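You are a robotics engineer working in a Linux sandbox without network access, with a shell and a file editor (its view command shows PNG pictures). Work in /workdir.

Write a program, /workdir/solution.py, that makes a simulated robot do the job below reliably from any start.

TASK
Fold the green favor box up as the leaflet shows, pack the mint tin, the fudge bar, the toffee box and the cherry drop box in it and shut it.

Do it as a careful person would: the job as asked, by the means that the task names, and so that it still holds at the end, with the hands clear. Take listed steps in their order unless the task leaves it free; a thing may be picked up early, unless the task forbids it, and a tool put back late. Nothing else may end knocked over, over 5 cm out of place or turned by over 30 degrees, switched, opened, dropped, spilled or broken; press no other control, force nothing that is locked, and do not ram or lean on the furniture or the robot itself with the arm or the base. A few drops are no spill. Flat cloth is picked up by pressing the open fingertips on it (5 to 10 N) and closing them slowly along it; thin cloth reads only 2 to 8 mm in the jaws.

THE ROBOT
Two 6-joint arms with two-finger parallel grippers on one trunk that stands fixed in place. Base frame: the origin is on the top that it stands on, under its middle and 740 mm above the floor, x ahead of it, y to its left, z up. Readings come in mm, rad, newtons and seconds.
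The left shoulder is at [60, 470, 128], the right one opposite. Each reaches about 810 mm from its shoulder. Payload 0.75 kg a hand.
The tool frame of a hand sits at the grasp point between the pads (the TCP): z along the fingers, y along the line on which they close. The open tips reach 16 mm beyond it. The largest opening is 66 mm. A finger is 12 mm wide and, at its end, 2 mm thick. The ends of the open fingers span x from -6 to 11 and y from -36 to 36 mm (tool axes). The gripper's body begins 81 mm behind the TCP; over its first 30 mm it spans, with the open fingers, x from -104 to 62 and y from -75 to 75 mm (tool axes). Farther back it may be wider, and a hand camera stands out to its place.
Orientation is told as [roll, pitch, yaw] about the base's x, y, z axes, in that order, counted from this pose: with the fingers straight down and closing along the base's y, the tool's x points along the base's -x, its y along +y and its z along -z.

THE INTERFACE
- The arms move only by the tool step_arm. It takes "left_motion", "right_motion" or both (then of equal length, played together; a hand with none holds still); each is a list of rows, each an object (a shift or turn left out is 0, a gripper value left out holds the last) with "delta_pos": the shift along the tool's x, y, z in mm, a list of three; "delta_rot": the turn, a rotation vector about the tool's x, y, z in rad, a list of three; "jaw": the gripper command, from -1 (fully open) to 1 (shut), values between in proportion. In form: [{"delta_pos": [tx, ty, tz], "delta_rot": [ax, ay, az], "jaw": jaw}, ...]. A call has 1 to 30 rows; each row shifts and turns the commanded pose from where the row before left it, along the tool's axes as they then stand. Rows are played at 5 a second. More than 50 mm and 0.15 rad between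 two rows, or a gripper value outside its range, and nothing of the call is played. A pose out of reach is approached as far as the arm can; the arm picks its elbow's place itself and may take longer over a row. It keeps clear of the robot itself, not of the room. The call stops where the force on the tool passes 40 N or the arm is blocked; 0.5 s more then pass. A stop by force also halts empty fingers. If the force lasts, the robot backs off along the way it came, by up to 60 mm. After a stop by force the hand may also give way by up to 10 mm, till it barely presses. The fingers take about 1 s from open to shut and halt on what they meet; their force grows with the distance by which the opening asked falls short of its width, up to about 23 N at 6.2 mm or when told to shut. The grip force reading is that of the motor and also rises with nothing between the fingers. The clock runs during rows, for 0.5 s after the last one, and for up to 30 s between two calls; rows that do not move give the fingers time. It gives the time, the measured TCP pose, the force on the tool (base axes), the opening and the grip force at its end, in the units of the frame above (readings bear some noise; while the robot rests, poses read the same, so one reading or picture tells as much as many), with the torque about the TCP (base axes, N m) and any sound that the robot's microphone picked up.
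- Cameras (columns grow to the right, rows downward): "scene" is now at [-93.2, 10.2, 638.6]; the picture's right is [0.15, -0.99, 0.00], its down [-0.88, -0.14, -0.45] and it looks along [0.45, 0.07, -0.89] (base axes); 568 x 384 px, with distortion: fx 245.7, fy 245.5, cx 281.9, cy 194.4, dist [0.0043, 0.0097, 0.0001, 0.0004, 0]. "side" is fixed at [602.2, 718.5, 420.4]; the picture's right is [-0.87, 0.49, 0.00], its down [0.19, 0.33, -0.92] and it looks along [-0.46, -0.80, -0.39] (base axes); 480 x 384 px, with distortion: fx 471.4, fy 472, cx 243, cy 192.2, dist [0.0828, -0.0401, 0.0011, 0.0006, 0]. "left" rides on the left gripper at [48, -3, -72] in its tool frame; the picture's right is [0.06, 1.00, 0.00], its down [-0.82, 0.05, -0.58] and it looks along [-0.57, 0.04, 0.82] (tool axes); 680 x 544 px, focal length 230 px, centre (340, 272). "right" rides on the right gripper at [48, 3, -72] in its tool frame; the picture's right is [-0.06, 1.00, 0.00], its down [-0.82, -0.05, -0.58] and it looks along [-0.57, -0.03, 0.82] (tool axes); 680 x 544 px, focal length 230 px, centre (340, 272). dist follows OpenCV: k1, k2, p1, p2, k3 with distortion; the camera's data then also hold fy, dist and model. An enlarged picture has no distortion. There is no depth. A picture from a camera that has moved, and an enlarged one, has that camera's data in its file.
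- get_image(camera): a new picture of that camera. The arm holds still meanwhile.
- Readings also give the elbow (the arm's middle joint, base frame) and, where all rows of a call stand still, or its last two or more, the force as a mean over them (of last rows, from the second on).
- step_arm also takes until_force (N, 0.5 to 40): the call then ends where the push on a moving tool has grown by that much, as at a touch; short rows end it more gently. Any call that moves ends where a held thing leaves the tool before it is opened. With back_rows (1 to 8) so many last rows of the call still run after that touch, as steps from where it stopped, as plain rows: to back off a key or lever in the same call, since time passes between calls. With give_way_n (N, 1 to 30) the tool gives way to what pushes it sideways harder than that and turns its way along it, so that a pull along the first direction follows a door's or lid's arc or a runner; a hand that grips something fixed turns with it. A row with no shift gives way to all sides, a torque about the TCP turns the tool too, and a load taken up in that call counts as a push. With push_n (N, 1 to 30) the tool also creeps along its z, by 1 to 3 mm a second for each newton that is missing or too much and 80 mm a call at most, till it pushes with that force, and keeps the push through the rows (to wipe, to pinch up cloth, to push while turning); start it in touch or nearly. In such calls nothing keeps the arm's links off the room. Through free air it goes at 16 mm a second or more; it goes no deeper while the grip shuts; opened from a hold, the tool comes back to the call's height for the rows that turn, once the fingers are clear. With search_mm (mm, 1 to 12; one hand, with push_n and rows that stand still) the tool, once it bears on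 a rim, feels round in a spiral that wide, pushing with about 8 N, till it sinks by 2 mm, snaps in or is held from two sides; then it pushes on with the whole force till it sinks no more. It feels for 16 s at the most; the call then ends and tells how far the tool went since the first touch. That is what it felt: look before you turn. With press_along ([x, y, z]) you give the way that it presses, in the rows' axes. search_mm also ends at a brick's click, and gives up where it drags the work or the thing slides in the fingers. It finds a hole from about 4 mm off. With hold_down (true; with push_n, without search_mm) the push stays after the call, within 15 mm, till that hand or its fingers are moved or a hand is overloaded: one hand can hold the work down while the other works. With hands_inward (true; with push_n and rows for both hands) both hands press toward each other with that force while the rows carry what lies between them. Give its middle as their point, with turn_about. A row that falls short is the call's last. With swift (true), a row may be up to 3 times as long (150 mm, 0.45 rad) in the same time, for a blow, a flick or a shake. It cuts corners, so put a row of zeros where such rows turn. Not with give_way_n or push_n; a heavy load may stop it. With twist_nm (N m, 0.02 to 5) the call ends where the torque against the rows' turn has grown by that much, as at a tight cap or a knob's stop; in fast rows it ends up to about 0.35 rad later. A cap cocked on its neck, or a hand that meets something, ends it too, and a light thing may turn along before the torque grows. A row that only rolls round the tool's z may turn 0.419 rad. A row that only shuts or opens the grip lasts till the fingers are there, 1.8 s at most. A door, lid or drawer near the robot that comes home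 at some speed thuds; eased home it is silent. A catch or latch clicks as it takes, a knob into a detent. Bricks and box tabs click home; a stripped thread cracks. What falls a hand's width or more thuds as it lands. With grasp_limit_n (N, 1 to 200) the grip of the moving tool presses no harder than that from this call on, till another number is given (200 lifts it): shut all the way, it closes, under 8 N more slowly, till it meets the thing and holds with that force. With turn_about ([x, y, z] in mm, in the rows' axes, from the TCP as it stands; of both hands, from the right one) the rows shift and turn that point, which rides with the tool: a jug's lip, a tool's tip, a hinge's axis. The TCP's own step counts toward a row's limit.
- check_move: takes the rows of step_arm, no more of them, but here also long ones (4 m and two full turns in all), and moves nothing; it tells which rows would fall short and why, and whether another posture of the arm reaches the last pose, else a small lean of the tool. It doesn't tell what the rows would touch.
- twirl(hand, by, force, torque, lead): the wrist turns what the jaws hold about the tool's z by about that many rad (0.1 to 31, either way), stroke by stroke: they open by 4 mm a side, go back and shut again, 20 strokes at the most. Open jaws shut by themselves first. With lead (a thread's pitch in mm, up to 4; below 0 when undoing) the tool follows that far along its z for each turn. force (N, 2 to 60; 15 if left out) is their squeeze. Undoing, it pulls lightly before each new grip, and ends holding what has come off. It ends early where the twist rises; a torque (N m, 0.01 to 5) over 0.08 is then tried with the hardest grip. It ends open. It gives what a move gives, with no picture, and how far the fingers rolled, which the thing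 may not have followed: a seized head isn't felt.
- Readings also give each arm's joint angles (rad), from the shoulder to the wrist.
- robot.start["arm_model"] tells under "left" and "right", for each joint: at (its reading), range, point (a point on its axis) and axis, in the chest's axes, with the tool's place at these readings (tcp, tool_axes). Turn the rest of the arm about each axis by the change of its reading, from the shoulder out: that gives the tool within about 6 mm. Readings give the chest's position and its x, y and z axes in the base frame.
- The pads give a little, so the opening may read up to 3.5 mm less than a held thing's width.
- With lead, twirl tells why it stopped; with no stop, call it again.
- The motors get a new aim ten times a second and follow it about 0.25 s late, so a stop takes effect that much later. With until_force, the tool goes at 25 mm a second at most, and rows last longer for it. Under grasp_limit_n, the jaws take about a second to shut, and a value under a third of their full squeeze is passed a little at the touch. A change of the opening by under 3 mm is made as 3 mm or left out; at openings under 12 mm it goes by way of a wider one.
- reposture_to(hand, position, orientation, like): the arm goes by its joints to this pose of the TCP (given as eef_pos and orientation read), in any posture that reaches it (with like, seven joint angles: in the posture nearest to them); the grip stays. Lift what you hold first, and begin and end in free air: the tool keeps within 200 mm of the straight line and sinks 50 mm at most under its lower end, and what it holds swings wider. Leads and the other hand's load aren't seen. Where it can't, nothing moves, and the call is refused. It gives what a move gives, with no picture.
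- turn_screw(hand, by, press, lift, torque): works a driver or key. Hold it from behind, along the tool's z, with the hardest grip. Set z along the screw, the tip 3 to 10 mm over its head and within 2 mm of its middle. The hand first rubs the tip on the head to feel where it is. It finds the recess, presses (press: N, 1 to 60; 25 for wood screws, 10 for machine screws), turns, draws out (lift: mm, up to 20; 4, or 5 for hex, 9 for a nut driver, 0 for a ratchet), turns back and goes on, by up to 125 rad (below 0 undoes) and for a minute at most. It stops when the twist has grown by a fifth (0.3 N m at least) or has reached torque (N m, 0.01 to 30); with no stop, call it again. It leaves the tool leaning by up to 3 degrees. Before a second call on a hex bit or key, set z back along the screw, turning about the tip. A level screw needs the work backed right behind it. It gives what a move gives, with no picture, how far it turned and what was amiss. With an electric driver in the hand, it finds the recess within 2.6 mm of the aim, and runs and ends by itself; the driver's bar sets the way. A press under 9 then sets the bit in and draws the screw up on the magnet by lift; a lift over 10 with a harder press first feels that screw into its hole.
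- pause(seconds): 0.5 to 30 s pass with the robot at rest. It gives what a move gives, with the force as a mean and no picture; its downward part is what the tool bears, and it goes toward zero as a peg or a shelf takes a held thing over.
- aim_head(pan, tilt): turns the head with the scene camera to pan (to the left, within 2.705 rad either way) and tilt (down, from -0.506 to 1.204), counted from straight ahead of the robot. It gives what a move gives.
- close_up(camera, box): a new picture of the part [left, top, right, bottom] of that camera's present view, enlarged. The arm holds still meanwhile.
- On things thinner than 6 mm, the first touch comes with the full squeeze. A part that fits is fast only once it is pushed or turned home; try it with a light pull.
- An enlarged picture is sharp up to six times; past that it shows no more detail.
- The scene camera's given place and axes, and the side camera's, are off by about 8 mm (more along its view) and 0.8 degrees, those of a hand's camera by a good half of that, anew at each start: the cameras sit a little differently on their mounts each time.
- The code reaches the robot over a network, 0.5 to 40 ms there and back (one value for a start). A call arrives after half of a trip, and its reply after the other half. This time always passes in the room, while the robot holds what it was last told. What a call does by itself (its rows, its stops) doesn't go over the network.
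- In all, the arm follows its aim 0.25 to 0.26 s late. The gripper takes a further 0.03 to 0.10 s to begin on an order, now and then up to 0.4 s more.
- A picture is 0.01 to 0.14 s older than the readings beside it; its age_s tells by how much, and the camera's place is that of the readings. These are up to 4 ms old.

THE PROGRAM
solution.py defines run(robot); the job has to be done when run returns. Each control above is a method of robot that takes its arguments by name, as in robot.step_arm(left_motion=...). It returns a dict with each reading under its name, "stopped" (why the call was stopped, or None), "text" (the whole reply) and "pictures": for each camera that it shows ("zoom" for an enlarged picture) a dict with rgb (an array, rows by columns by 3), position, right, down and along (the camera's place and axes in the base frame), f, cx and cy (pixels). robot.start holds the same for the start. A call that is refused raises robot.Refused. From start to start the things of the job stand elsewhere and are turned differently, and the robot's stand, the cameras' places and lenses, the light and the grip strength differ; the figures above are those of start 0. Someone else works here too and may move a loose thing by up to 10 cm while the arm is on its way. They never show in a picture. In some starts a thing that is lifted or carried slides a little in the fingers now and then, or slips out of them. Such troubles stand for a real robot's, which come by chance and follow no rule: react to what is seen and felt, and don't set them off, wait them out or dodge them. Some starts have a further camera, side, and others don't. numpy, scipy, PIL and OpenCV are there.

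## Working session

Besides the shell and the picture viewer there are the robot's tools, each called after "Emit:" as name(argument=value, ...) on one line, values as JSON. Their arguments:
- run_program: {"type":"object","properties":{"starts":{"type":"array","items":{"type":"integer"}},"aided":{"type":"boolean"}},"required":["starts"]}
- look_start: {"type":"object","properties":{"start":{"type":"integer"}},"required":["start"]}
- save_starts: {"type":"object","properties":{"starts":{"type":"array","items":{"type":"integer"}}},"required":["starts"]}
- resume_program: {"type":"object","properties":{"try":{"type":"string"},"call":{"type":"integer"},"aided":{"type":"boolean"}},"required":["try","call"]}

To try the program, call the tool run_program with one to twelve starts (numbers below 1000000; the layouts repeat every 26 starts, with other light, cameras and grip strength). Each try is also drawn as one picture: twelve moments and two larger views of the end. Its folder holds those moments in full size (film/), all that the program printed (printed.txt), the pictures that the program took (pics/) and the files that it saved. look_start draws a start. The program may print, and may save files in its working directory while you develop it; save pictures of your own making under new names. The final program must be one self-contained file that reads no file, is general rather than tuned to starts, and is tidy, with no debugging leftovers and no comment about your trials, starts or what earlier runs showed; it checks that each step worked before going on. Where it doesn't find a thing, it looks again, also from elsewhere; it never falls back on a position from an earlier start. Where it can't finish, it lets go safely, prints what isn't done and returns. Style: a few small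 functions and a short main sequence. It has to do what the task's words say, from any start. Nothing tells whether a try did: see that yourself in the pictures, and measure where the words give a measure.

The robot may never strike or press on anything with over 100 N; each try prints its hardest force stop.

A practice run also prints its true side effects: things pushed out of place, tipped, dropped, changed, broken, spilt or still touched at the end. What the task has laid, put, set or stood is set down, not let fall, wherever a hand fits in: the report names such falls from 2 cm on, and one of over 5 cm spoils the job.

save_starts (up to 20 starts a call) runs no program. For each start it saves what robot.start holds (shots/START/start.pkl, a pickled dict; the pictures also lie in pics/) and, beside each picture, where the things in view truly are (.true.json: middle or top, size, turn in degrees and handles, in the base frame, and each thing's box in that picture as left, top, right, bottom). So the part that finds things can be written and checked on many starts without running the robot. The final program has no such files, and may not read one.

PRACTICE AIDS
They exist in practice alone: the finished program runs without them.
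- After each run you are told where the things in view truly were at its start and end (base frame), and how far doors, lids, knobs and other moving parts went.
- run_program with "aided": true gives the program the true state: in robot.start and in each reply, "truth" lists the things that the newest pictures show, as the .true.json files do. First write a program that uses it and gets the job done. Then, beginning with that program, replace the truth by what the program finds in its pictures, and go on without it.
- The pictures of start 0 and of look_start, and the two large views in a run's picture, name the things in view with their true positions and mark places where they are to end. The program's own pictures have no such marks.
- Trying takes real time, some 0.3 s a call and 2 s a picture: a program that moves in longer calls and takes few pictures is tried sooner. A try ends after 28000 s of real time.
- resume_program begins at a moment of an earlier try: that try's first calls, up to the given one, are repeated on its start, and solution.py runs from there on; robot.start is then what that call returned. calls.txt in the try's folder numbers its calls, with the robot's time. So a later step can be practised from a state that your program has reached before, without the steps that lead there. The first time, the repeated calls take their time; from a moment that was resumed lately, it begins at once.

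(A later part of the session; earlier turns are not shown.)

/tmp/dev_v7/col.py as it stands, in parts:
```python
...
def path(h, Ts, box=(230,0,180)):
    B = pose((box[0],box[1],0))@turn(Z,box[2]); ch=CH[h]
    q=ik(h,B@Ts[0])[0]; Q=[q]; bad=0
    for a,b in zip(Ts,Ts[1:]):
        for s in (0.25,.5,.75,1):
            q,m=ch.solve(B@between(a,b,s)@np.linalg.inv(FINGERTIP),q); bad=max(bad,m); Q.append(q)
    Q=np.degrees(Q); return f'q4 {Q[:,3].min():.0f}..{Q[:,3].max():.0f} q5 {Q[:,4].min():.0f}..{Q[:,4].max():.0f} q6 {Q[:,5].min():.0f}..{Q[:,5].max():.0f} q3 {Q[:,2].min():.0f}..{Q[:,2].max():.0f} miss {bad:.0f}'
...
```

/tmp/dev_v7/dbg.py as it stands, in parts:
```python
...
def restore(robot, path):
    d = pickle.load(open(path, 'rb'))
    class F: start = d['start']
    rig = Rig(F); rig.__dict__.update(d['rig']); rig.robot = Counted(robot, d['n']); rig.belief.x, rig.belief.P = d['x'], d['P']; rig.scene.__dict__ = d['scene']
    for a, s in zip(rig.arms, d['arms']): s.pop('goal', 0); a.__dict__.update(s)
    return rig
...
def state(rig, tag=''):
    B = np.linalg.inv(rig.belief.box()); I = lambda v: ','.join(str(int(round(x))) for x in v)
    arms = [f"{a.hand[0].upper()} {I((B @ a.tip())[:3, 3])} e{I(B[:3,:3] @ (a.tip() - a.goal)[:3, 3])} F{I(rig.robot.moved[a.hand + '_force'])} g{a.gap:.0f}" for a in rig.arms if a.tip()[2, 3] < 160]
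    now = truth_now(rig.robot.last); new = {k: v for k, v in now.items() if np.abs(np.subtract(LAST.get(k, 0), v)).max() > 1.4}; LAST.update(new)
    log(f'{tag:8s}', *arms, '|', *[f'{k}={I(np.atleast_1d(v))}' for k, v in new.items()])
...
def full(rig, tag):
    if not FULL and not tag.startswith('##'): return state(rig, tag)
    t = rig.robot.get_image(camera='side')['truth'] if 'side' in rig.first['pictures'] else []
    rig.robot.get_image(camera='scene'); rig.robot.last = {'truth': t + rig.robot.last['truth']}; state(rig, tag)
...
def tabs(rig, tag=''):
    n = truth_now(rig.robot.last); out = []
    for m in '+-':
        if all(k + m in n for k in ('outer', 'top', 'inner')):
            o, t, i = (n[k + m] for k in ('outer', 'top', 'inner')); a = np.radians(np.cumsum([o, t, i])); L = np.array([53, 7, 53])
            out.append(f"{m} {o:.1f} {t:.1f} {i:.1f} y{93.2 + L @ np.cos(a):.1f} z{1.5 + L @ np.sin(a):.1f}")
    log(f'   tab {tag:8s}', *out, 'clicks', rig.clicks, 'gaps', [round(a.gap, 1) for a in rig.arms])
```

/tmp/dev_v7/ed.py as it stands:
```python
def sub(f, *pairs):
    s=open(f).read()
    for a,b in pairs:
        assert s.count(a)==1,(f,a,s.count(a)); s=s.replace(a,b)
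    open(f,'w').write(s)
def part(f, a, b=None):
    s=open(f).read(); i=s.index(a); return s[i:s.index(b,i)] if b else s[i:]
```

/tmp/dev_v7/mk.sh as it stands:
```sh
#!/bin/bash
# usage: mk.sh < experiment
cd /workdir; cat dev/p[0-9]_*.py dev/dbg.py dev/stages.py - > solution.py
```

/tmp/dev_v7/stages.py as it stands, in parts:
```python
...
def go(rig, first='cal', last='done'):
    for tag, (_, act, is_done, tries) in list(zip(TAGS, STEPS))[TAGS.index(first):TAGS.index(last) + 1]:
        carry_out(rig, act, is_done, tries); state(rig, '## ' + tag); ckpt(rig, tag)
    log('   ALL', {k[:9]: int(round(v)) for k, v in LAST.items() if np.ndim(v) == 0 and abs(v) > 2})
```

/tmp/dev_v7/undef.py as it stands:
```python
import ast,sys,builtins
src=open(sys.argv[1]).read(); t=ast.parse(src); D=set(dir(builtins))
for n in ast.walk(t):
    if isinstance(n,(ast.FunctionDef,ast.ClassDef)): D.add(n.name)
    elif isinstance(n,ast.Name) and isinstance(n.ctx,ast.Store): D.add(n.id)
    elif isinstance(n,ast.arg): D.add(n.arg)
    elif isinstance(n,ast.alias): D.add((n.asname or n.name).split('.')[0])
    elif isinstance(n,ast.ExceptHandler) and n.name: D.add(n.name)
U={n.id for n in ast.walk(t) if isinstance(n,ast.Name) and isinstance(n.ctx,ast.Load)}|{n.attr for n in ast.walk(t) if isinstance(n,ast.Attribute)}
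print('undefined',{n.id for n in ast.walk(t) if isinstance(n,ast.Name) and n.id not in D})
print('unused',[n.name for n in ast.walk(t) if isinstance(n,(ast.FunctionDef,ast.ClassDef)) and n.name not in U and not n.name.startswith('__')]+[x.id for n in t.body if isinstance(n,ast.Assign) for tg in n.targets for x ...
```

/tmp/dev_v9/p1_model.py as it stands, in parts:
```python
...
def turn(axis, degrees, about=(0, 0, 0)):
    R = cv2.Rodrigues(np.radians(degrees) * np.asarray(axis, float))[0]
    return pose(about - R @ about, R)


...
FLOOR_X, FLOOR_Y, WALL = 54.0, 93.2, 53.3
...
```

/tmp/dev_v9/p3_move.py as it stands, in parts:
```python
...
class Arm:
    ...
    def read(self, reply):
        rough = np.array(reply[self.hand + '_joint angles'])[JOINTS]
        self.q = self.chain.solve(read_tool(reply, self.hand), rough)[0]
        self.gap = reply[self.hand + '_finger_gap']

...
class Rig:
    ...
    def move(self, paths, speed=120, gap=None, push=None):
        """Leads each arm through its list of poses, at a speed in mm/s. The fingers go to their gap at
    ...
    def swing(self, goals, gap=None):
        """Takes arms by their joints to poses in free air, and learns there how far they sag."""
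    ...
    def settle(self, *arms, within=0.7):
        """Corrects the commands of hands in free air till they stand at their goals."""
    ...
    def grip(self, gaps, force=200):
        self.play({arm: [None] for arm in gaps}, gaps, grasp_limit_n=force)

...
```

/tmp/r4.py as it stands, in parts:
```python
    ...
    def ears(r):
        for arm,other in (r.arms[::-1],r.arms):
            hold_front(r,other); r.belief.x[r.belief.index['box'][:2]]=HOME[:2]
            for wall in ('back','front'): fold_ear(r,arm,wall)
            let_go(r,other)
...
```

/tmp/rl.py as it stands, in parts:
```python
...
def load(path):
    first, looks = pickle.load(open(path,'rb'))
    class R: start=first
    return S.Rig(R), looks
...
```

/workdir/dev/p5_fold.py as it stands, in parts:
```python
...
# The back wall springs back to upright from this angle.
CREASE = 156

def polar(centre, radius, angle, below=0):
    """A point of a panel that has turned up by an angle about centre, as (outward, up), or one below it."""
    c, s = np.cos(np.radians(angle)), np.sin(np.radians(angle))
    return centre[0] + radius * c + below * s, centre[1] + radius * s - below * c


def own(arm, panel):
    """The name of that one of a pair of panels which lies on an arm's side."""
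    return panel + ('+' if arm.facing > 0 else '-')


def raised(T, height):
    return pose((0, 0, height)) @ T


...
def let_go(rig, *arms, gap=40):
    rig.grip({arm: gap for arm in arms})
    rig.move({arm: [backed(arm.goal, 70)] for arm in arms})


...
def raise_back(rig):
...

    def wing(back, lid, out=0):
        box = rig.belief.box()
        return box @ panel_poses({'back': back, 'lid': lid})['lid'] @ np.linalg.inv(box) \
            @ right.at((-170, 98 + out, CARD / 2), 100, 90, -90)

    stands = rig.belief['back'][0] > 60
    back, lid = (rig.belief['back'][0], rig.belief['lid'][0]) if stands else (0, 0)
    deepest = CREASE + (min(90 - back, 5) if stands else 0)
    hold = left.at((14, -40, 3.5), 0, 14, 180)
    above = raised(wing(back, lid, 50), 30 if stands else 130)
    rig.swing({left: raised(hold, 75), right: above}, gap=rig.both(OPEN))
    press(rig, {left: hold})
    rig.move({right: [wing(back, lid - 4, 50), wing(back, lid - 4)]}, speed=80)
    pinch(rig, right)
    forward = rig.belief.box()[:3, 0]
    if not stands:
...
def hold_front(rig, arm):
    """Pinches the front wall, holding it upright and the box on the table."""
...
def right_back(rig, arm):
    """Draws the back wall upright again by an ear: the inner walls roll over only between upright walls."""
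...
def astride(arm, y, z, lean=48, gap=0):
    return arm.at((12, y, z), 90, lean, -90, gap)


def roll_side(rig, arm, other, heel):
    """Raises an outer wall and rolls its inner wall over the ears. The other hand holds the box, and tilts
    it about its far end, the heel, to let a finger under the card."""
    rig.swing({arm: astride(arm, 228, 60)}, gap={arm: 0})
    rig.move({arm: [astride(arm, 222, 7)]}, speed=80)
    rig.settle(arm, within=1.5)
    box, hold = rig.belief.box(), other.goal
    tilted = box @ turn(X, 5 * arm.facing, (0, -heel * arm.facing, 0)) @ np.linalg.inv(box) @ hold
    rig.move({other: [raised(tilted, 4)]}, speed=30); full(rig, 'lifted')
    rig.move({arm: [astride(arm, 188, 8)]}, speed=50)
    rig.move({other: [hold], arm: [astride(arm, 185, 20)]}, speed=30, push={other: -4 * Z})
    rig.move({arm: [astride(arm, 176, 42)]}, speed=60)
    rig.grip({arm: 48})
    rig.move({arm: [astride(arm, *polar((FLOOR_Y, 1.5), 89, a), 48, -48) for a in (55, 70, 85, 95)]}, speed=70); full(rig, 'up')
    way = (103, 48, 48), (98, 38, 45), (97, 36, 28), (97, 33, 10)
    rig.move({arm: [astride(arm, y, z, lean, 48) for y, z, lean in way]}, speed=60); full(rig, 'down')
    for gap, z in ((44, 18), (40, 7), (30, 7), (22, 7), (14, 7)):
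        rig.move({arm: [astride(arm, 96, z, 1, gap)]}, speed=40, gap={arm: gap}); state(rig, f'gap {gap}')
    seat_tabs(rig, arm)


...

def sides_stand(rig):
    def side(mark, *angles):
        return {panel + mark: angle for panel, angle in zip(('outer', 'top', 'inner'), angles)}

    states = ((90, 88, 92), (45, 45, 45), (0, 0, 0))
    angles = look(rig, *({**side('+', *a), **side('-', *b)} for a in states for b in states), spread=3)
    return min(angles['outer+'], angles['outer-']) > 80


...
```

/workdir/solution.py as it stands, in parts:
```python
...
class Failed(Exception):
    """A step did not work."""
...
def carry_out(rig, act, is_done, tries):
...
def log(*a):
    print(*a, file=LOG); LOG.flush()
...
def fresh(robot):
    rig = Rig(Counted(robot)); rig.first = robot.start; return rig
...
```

```bash
cd /workdir; for d in runs/101_*; do echo $d; grep -E "tab |SOUND" $d/log.txt | cut -c1-150 | head -14; done | head -100
```

```text
runs/101_start1003
   tab shut     - 89.9 71.0 109.1 y86.7 z3.8 clicks 0 gaps [8.5, 1.8]
   tab          - 89.8 73.3 107.0 y86.8 z3.5 clicks 0 gaps [8.2, 1.8]
   tab shut     + 89.9 70.6 109.5 y86.7 z3.8 - 90.0 75.0 105.3 y86.7 z3.3 clicks 0 gaps [8.1, 8.5]
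   tab          + 89.8 74.2 106.0 y86.7 z3.4 - 90.0 75.1 105.2 y86.7 z3.3 clicks 0 gaps [8.1, 8.4]
   tab shut     + 89.7 76.1 104.3 y86.8 z3.2 - 89.7 76.9 103.4 y86.7 z3.1 clicks 0 gaps [8.2, 8.2]
  SOUND ['heard: click, click, click, click']
   tab          + 89.6 79.2 101.3 y86.8 z2.9 - 89.6 79.3 101.2 y86.8 z2.8 clicks 4 gaps [8.2, 8.2]
   tab lifted   + 89.5 89.5 89.7 y85.5 z1.6 - 89.5 89.3 90.0 y85.6 z1.7 clicks 4 gaps [44.2, 44.2]
runs/101_start27317
  SOUND ['heard: click, click']
   tab shut     - 89.6 80.2 100.3 y86.8 z2.7 clicks 2 gaps [8.2, 1.8]
   tab          - 89.6 83.3 97.2 y86.7 z2.4 clicks 2 gaps [8.2, 1.8]
   tab shut     + 90.0 70.1 110.0 y86.7 z3.9 - 90.0 83.6 97.0 y86.8 z2.3 clicks 2 gaps [8.2, 8.2]
   tab          + 89.9 72.5 107.7 y86.7 z3.6 - 89.7 84.1 96.4 y86.7 z2.3 clicks 2 gaps [8.2, 8.2]
   tab shut     + 89.8 76.0 104.3 y86.7 z3.2 - 89.6 84.7 95.9 y86.8 z2.2 clicks 2 gaps [8.2, 8.2]
  SOUND ['heard: click, click']
   tab          + 89.7 78.2 102.2 y86.7 z3.0 - 89.6 85.3 95.3 y86.8 z2.1 clicks 4 gaps [8.2, 8.2]
   tab lifted   + 89.5 90.4 88.8 y85.5 z1.5 - 89.5 91.8 87.4 y85.5 z1.4 clicks 4 gaps [44.2, 44.2]
runs/101_start316609
   tab shut     - 89.9 70.7 109.4 y86.7 z3.8 clicks 0 gaps [8.4, 1.8]
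   tab          - 89.7 76.3 104.1 y86.8 z3.2 clicks 0 gaps [8.4, 1.8]
  SOUND ['heard: click, click']
   tab shut     + 89.9 70.7 109.4 y86.7 z3.8 - 89.9 79.9 100.5 y86.7 z2.7 clicks 2 gaps [8.4, 8.4]
   tab          + 89.8 74.1 106.2 y86.8 z3.4 - 89.9 79.9 100.5 y86.7 z2.7 clicks 2 gaps [8.4, 8.4]
   tab shut     + 89.7 77.1 103.3 y86.8 z3.1 - 89.6 80.9 99.6 y86.8 z2.7 clicks 2 gaps [8.2, 8.2]
  SOUND ['heard: click, click']
   tab          + 89.6 80.5 99.9 y86.7 z2.7 - 89.6 82.1 98.4 y86.7 z2.5 clicks 4 gaps [8.4, 8.4]
   tab lifted   + 89.5 90.3 89.0 y85.6 z1.5 - 89.5 89.6 89.6 y85.5 z1.6 clicks 4 gaps [44.2, 44.2]
runs/101_start466862
   tab shut     - 89.9 70.6 109.5 y86.7 z3.8 clicks 0 gaps [8.8, 1.8]
   tab          - 89.9 72.3 108.0 y86.8 z3.6 clicks 0 gaps [8.0, 1.8]
   tab shut     + 89.9 71.3 108.8 y86.7 z3.8 - 89.8 73.2 107.1 y86.8 z3.5 clicks 0 gaps [8.0, 8.4]
   tab          + 89.9 71.9 108.2 y86.6 z3.7 - 90.0 73.8 106.5 y86.8 z3.5 clicks 0 gaps [8.0, 8.0]
   tab shut     + 89.7 75.7 104.7 y86.8 z3.3 - 89.7 76.2 104.2 y86.8 z3.2 clicks 0 gaps [8.0, 8.0]
  SOUND ['heard: click, click, click, click']
   tab          + 89.6 79.4 101.0 y86.7 z2.8 - 89.6 79.5 101.0 y86.8 z2.8 clicks 4 gaps [8.0, 8.0]
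   tab lifted   + 89.5 90.2 89.1 y85.6 z1.5 - 89.5 90.1 89.1 y85.5 z1.6 clicks 4 gaps [44.1, 44.1]
runs/101_start621022
   tab shut     - 89.9 71.0 109.1 y86.7 z3.8 clicks 0 gaps [8.4, 2.1]
   tab          - 89.7 76.1 104.3 y86.8 z3.2 clicks 0 gaps [8.4, 2.1]
   tab shut     + 89.9 71.2 108.9 y86.7 z3.8 - 89.9 78.8 101.6 y86.7 z2.9 clicks 0 gaps [8.4, 8.4]
  SOUND ['heard: click, click']
   tab          + 89.7 75.5 104.8 y86.7 z3.3 - 89.9 79.5 100.9 y86.7 z2.8 clicks 2 gaps [8.4, 8.4]
   tab shut     + 89.7 78.3 102.1 y86.7 z3.0 - 89.6 80.3 100.2 y86.8 z2.7 clicks 2 gaps [8.4, 8.4]
  SOUND ['heard: click, click']
   tab          + 89.6 79.8 100.7 y86.8 z2.8 - 89.6 80.4 100.1 y86.8 z2.7 clicks 4 gaps [8.4, 8.4]
   tab lifted   + 89.5 91.5 87.8 y85.6 z1.4 - 89.5 90.1 89.1 y85.5 z1.6 clicks 4 gaps [44.4, 44.4]
runs/101_start696930
   tab shut     - 89.7 79.6 100.8 y86.7 z2.8 clicks 0 gaps [8.4, 2.0]
  SOUND ['heard: click, click']
   tab          - 89.6 82.3 98.2 y86.7 z2.5 clicks 2 gaps [8.4, 2.0]
   tab shut     + 89.9 72.6 107.6 y86.7 z3.6 - 90.2 83.3 97.3 y86.8 z2.3 clicks 2 gaps [8.4, 8.8]
   tab          + 89.7 76.8 103.6 y86.8 z3.1 - 89.9 83.7 96.8 y86.7 z2.3 clicks 2 gaps [8.4, 8.6]
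   tab shut     + 89.7 78.1 102.4 y86.8 z3.0 - 89.6 84.2 96.3 y86.7 z2.3 clicks 2 gaps [8.4, 8.1]
  SOUND ['heard: click, click']
   tab          + 89.6 80.6 99.9 y86.8 z2.7 - 89.6 84.9 95.6 y86.7 z2.2 clicks 4 gaps [8.4, 8.4]
   tab lifted   + 89.5 89.6 89.6 y85.5 z1.6 - 89.5 90.8 88.4 y85.5 z1.5 clicks 4 gaps [44.2, 44.2]
runs/101_start743956
   tab shut     - 90.0 70.7 109.5 y86.8 z3.8 clicks 0 gaps [8.2, 2.0]
   tab          - 89.8 75.2 105.1 y86.7 z3.3 clicks 0 gaps [8.2, 2.0]
  SOUND ['heard: click, click']
   tab shut     + 89.7 80.2 100.2 y86.7 z2.7 - 89.9 77.6 102.8 y86.7 z3.0 clicks 2 gaps [8.2, 8.6]
   tab          + 89.6 81.5 99.0 y86.7 z2.6 - 90.0 78.5 101.9 y86.7 z2.9 clicks 2 gaps [8.2, 8.2]
   tab shut     + 89.6 82.4 98.1 y86.7 z2.5 - 89.7 79.9 100.6 y86.8 z2.8 clicks 2 gaps [8.2, 8.2]
  SOUND ['heard: click, click']
   tab          + 89.6 83.5 97.0 y86.7 z2.3 - 89.6 80.9 99.6 y86.8 z2.7 clicks 4 gaps [8.2, 8.2]
   tab lifted   + 89.5 91.0 88.2 y85.5 z1.5 - 89.5 90.5 88.7 y85.5 z1.5 clicks 4 gaps [44.5, 44.5]
runs/101_start794137
   tab shut     - 90.0 70.4 109.7 y86.7 z3.8 clicks 0 gaps [8.4, 1.7]
   tab          - 89.9 72.1 108.1 y86.7 z3.7 clicks 0 gaps [8.1, 1.7]
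   tab shut     + 90.0 69.8 110.2 y86.6 z3.9 - 89.9 73.6 106.7 y86.8 z3.5 clicks 0 gaps [8.1, 8.7]
   tab          + 89.9 72.3 108.0 y86.8 z3.6 - 89.8 73.7 106.6 y86.8 z3.5 clicks 0 gaps [8.1, 8.1]
   tab shut     + 89.8 75.4 104.9 y86.7 z3.3 - 89.8 75.5 104.8 y86.7 z3.3 clicks 0 gaps [8.1, 8.1]
  SOUND ['heard: click, click, click, click']
   tab          + 89.7 78.3 102.1 y86.7 z3.0 - 89.7 78.2 102.2 y86.7 z3.0 clicks 4 gaps [8.1, 8.1]
   tab lifted   + 89.5 87.6 91.6 y85.5 z1.9 - 89.5 89.1 90.1 y85.5 z1.7 clicks 4 gaps [44.2, 44.2]
```

```bash
cd /workdir; cat dev/ed.py; python3 - <<'E'
import sys; sys.path.insert(0,'dev')
from ed import sub, part
f='p5_fold.py'
s=open('dev/p5_fold.py').read()
a=s.index('def roll_side('); b=s.index('def sides_stand(')
new='''def raise_side(rig, arm, other, heel):
    """Raises a flat side. The other hand holds the box, and tilts it about its far end, the heel, to let
    a finger under the card."""
    rig.swing({arm: astride(arm, 228, 60)}, gap={arm: 0})
    rig.move({arm: [astride(arm, 222, 7)]}, speed=80)
    rig.settle(arm, within=1.5)
    box, hold = rig.belief.box(), other.goal
    tilted = box @ turn(X, 5 * arm.facing, (0, -heel * arm.facing, 0)) @ np.linalg.inv(box) @ hold
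    rig.move({other: [raised(tilted, 4)]}, speed=30); full(rig, 'lifted')
    rig.move({arm: [astride(arm, 188, 8)]}, speed=50)
    rig.move({other: [hold], arm: [astride(arm, 185, 20)]}, speed=30, push={other: -4 * Z})
    rig.move({arm: [astride(arm, 176, 42)]}, speed=60)
    rig.grip({arm: 48})
    rig.move({arm: [astride(arm, *polar((FLOOR_Y, 1.5), 89, a), 48, -48) for a in (55, 70, 85, 95)]}, speed=70); full(rig, 'up')
    rig.move({arm: [astride(arm, 103, 48, 48, 48)]}, speed=60)


def catch_side(rig, arm):
    """Raises a side that has sprung half open again, with one finger behind it and one above it."""
    rig.swing({arm: astride(arm, 175, 70, 48, 48)}, gap={arm: 48})
    rig.move({arm: [astride(arm, 160, 25, 48, 48), astride(arm, 112, 32, 48, 48)]}, speed=60); full(rig, 'caught')


def is_flat(rig, arm):
    return rig.belief[own(arm, 'outer')] < 25


def roll_side(rig, arm, other, heel):
    """Raises an outer wall and rolls its inner wall over the ears."""
    if is_flat(rig, arm):
        raise_side(rig, arm, other, heel)
    else:
        catch_side(rig, arm)
    way = (98, 38, 45), (97, 36, 28), (97, 33, 10)
    rig.move({arm: [astride(arm, y, z, lean, 48) for y, z, lean in way]}, speed=60); full(rig, 'down')
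    for gap, z in ((44, 18), (40, 7), (30, 7), (22, 7), (14, 7)):
        rig.move({arm: [astride(arm, 96, z, 1, gap)]}, speed=40, gap={arm: gap}); state(rig, f'gap {gap}')
    clicks = rig.clicks
    seat_tabs(rig, arm)
    for _ in range(3):
        if rig.clicks < clicks + 2:
            rig.grip({arm: REOPEN}); tabs(rig, 'reopened')
            seat_tabs(rig, arm)

REOPEN = 20

def seat_tabs(rig, *arms):
    """Squeezes rolled walls and leans inward, so that the inner fingertips drive the tabs into their slots."""
    rig.grip({arm: 0 for arm in arms}); tabs(rig, 'shut')
    rig.move({arm: [astride(arm, 90, 8, -7)] for arm in arms}, speed=8); tabs(rig, 'leaned')
    rig.move({arm: [astride(arm, 90, 8, 0)] for arm in arms}, speed=8); state(rig, 'seated'); tabs(rig)


def straddle(rig, *arms):
    rig.swing({arm: astride(arm, 90, 90, 0) for arm in arms}, gap={arm: 34 for arm in arms})
    rig.move({arm: [astride(arm, 90, 8, 0)] for arm in arms}, speed=60)
    seat_tabs(rig, *arms)


def fold_sides(rig):
    left, right = rig.arms
    standing = [arm for arm in rig.arms if rig.belief[own(arm, 'outer')] > 80]
    if standing:
        straddle(rig, *standing)
    else:
        hold_front(rig, right)
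        if is_flat(rig, left):
            right_back(rig, left)
        roll_side(rig, left, right, 205)
        let_go(rig, right)
    for arm, other in (rig.arms, rig.arms[::-1]):
        if arm not in (standing or [left]):
            roll_side(rig, arm, other, 95)
    let_go(rig, left, right, gap=60)


'''
s=s[:a]+new+s[b:]
s=s.replace('CREASE = 156','CREASE = 154').replace("deepest = CREASE + (min(90 - back, 5) if stands else 0)","deepest = CREASE + (4 if stands else 0)")
open('dev/p5_fold.py','w').write(s)
E
dev/mk.sh <<'E'
def experiment(robot):
    rig = restore(robot, '/workdir/runs/102_start721208/ck_ears.pkl'); go(rig, 'sides', 'locked')
E
ls runs/102_start721208/; grep -h "CKPT ears" runs/101_*/log.txt runs/102_*/log.txt
```

```text
def sub(f, *pairs):
    s=open(f).read()
    for a,b in pairs:
        assert s.count(a)==1,(f,a,s.count(a)); s=s.replace(a,b)
    open(f,'w').write(s)
def part(f, a, b=None):
    s=open(f).read(); i=s.index(a); return s[i:s.index(b,i)] if b else s[i:]
calls.txt
ck_back.pkl
ck_cal.pkl
ck_clear.pkl
ck_ears.pkl
ck_front.pkl
ck_square.pkl
ck_turned.pkl
film
film.png
log.txt
pics
printed.txt
solution.py
trace.pkl
CKPT ears call 281 t 410.4
CKPT ears call 212 t 361.8
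CKPT ears call 212 t 378.7
CKPT ears call 263 t 389.2
CKPT ears call 191 t 323.0
CKPT ears call 286 t 436.5
CKPT ears call 195 t 358.7
CKPT ears call 228 t 392.2
CKPT ears call 201 t 359.9
CKPT ears call 229 t 388.6
CKPT ears call 235 t 391.8
CKPT ears call 229 t 386.9
CKPT ears call 204 t 364.7
CKPT ears call 235 t 356.4
```

Emit:
resume_program(try="102_start721208", call=204, aided=true)

```text
start 721208: the program ran to its end; ended at 504 s after 78 calls; force stops 0; side effects: none; picture: runs/103_start721208/film.png
truly, at the start (base frame, mm): green favor box middle [162.0, 11.0, 2.0], turned 81.0 degrees; mint tin middle [122.0, -286.0, 9.0], turned -12.0 degrees; green favor box inside top [158.0, 11.0, 3.0], turned 81.0 degrees; fudge bar middle [245.0, -244.0, 9.0], turned -134.0 degrees; toffee box middle [2.0, 231.0, 9.0], turned -23.0 degrees; cherry drop box middle [134.0, 340.0, 9.0], turned -162.0 degrees; green favor box left front ear middle [222.0, -114.0, 2.0], turned to -0.0 degrees (shut 90.0, open 0.0); green favor box front wall middle [241.0, -2.0, 2.0], turned to 0.0 degrees (shut 90.0, open 0.0); green favor box right front ear middle [258.0, 110.0, 2.0], turned to -0.0 degrees (shut 90.0, open 0.0); green favor box left outer wall middle [143.0, -108.0, 2.0], turned to -0.0 degrees (shut 90.0, open 0.0); green favor box left wall top middle [139.0, -137.0, 2.0], turned to 0.0 degrees (shut 90.0, open 0.0); green favor box left inner wall middle [134.0, -166.0, 2.0], turned to 0.0 degrees (shut 90.0, open 0.0); green favor box right inner wall middle [190.0, 188.0, 2.0], turned to 0.0 degrees (shut 90.0, open 0.0); green favor box right wall top middle [186.0, 159.0, 2.0], turned to 0.0 degrees (shut 90.0, open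 0.0); green favor box right outer wall middle [181.0, 129.0, 2.0], turned to -0.0 degrees (shut 90.0, open 0.0); green favor box right back ear middle [102.0, 135.0, 2.0], turned to 0.0 degrees (shut 90.0, open 0.0)
truly, at the end (base frame, mm): green favor box middle [215.0, 5.0, 2.0], turned -91.0 degrees; mint tin middle [122.0, -286.0, 9.0], turned -12.0 degrees; green favor box inside top [219.0, 4.0, 3.0], turned -91.0 degrees; fudge bar middle [36.0, -240.0, 9.0], turned -91.0 degrees; toffee box middle [2.0, 231.0, 9.0], turned -23.0 degrees; cherry drop box middle [134.0, 340.0, 9.0], turned -162.0 degrees; green favor box left lid wing middle [308.0, 104.0, 93.0], turned to 0.0 degrees (shut 90.0, open 0.0); green favor box right lid wing middle [305.0, -98.0, 93.0], turned to -0.0 degrees (shut 90.0, open 0.0); green favor box left wall top middle [217.0, 95.0, 55.0], turned to 90.2 degrees (shut 90.0, open 0.0); green favor box right wall top middle [214.0, -86.0, 55.0], turned to 89.2 degrees (shut 90.0, open 0.0); green favor box left back ear middle [247.0, 94.0, 27.0], turned to 89.5 degrees (shut 90.0, open 0.0); green favor box left outer wall middle [217.0, 98.0, 28.0], turned to 89.5 degrees (shut 90.0, open 0.0); green favor box right back ear middle [244.0, -86.0, 27.0], turned to 89.5 degrees (shut 90.0, open 0.0); green favor box left inner wall middle [216.0, 91.0, 29.0], turned to 89.0 degrees (shut 90.0, open 0.0); green favor box right outer wall middle [214.0, -89.0, 28.0], turned to 89.5 degrees (shut 90.0, open 0.0); green favor box right inner wall middle [214.0, -82.0, 29.0], turned to 90.0 degrees (shut 90.0, open 0.0)
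truly, parts that move: green favor box left front ear turns from 90 (shut) to 0 (open) degrees: -0 at the start, -59.7 to 153.9 on the way, 89.5 at the end; green favor box front wall turns from 90 (shut) to 0 (open) degrees: 0 at the start, 0 to 155.2 on the way, 87.8 at the end; green favor box right front ear turns from 90 (shut) to 0 (open) degrees: -0 at the start, -59.7 to 156.9 on the way, 89.5 at the end; green favor box left outer wall turns from 90 (shut) to 0 (open) degrees: -0 at the start, -0 to 90.5 on the way, 89.5 at the end; green favor box left wall top turns from 90 (shut) to 0 (open) degrees: 0 at the start, 0 to 99.2 on the way, 90.2 at the end; green favor box left inner wall turns from 90 (shut) to 0 (open) degrees: 0 at the start, 0 to 109.7 on the way, 89 at the end; green favor box right inner wall turns from 90 (shut) to 0 (open) degrees: 0 at the start, 0 to 111.8 on the way, 90 at the end; green favor box right wall top turns from 90 (shut) to 0 (open) degrees: 0 at the start, 0 to 99.2 on the way, 89.2 at the end
```

```bash
cd /workdir; grep -E "tab |SOUND|seated|look|NOT" runs/103_start721208/log.txt | cut -c1-170
```

```text
   tab shut     - 90.0 70.5 109.7 y86.8 z3.8 clicks 0 gaps [8.1, 1.9]
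  SOUND ['heard: click, click']
   tab leaned   - 90.5 79.9 100.6 y86.8 z2.7 clicks 2 gaps [9.0, 1.9]
seated   L 12,-89,7 e0,1,-1 F2,-8,-2 g8 R 55,48,26 e0,1,0 F0,0,0 g2 | top-=77
   tab          - 89.7 77.3 103.1 y86.7 z3.1 clicks 2 gaps [8.1, 1.9]
   tab shut     + 90.0 69.9 110.2 y86.7 z3.9 - 90.0 78.1 102.3 y86.7 z2.9 clicks 2 gaps [8.1, 8.1]
   tab leaned   + 90.5 71.9 108.2 y86.6 z3.6 - 90.4 79.2 101.3 y86.8 z2.8 clicks 2 gaps [8.1, 8.7]
seated   L 13,-89,5 e0,0,0 F2,-2,1 g8 R 12,90,6 e0,0,-2 F3,11,-2 g8 | inner-=102 inner+=112 top-=79 top+=68
   tab          + 90.1 68.2 111.8 y86.7 z4.1 - 89.8 78.7 101.8 y86.8 z2.9 clicks 2 gaps [8.1, 8.1]
   tab reopened + 89.7 69.9 107.0 y83.8 z4.0 - 89.7 78.6 101.8 y86.7 z2.9 clicks 2 gaps [8.1, 20.1]
   tab shut     + 90.0 70.0 110.1 y86.7 z3.9 - 89.9 78.4 102.0 y86.7 z2.9 clicks 2 gaps [8.1, 8.1]
   tab leaned   + 90.4 77.4 103.0 y86.7 z3.0 - 90.4 79.2 101.2 y86.7 z2.8 clicks 2 gaps [8.1, 8.7]
seated   L 13,-89,5 e0,0,0 F1,0,1 g8 R 12,90,6 e0,0,-2 F4,9,-3 g8 | inner+=109 top+=71
   tab          + 89.9 71.1 109.1 y86.8 z3.8 - 89.9 79.0 101.5 y86.8 z2.8 clicks 2 gaps [8.1, 8.1]
   tab reopened + 89.7 73.7 105.2 y85.5 z3.5 - 89.8 79.0 101.5 y86.8 z2.9 clicks 2 gaps [8.1, 20.1]
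   tab shut     + 90.0 75.1 105.2 y86.7 z3.3 - 89.9 79.0 101.5 y86.8 z2.8 clicks 2 gaps [8.1, 8.1]
  SOUND ['heard: click, click']
   tab leaned   + 90.4 80.7 99.8 y86.7 z2.6 - 90.4 79.6 100.8 y86.7 z2.7 clicks 4 gaps [8.1, 8.7]
seated   L 13,-89,5 e0,0,0 F1,-1,0 g8 R 12,90,7 e0,0,-1 F3,10,-3 g8 | inner+=102 top+=78
   tab          + 89.7 77.9 102.5 y86.7 z3.0 - 90.0 79.4 101.1 y86.8 z2.8 clicks 4 gaps [8.1, 8.1]
look [98.2 90.6 81.7 90.5 82.8 74.  81.5 73.8 64.9] 0.62 [ 221.3    4.2 -180.5] {'outer+': 90, 'top+': 88, 'inner+': 92, 'outer-': 91, 'top-': 88, 'inner-': 92}
   tab lifted   + 89.5 89.2 90.0 y85.5 z1.7 - 89.5 90.2 89.0 y85.5 z1.5 clicks 4 gaps [43.7, 43.7]
```

```bash
cd /workdir; python3 - <<'E'
import sys; sys.path.insert(0,'dev')
from ed import sub, part
f='dev/p5_fold.py'
old=part(f,"    clicks = rig.clicks\n","def straddle(")
sub(f,(old,'''    seat_tabs(rig, arm)


def seat_tabs(rig, *arms):
    """Squeezes rolled walls and leans inward, so that the inner fingertips drive the tabs into their slots.
    The hands come upright with a loose grip, which leaves the tabs where they are, and then hold on."""
    for gap, lean in ((0, -7), (20, 0)) * 2:
        rig.grip({arm: gap for arm in arms}); tabs(rig, f'grip {gap}')
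        rig.move({arm: [astride(arm, 90, 8, lean)] for arm in arms}, speed=8); tabs(rig, f'lean {lean}')
    rig.grip({arm: 0 for arm in arms}); state(rig, 'seated'); tabs(rig)


'''))
E
dev/mk.sh <<'E'
def experiment(robot):
    global state
    rig = fresh(robot); go(rig, 'cal', 'ears')
    mode = int(abs(sum(robot.start['left_eef_pos'])) * 10) % 4
    log('MODE', mode)
    left, right = rig.arms
    skip = {0: [0, 0], 1: [1, 0, 1], 2: [0, 1], 3: [0, 1]}[mode]
    plain = state
    def tripping(rig, tag=''):
        plain(rig, tag)
        if tag == 'gap 30' and skip and skip.pop(0): raise Failed('injected')
    state = tripping
    if mode == 3:
        def mirrored(rig):
            hold_front(rig, left); right_back(rig, right); roll_side(rig, right, left, 205); let_go(rig, left); roll_side(rig, left, right, 95)
        carry_out(rig, mirrored, lambda rig: sides_stand(rig) or True, 1)
    go(rig, 'sides', 'locked')
E
python3 dev/undef.py solution.py; python3 - <<'E'
import pickle,glob,os
for p in sorted(glob.glob('/workdir/shots/*/start.pkl'))[:40]:
    s=pickle.load(open(p,'rb')); print(p.split('/')[-2], int(abs(sum(s['left_eef_pos']))*10)%4, end=' | ')
E
```

```text
undefined set()
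unused ['run', 'overlay', 'true_box', 'truth_line', 'restore', 'snap', 'run']
0 2 | 1 3 | 10 2 | 1001 3 | 1002 1 | 1003 0 | 1004 2 | 1005 0 | 1006 2 | 1007 0 | 1008 2 | 1009 2 | 1010 1 | 1011 2 | 1012 2 | 1013 1 | 1014 1 | 1015 2 | 1016 3 | 1017 2 | 1018 2 | 1019 0 | 1020 2 | 1021 1 | 1022 3 | 1023 3 | 1024 1 | 1025 1 | 1026 3 | 1027 3 | 1028 3 | 1029 1 | 1030 1 | 1031 3 | 1032 2 | 1033 1 | 1034 3 | 1035 0 | 1036 0 | 1037 2 | 
```

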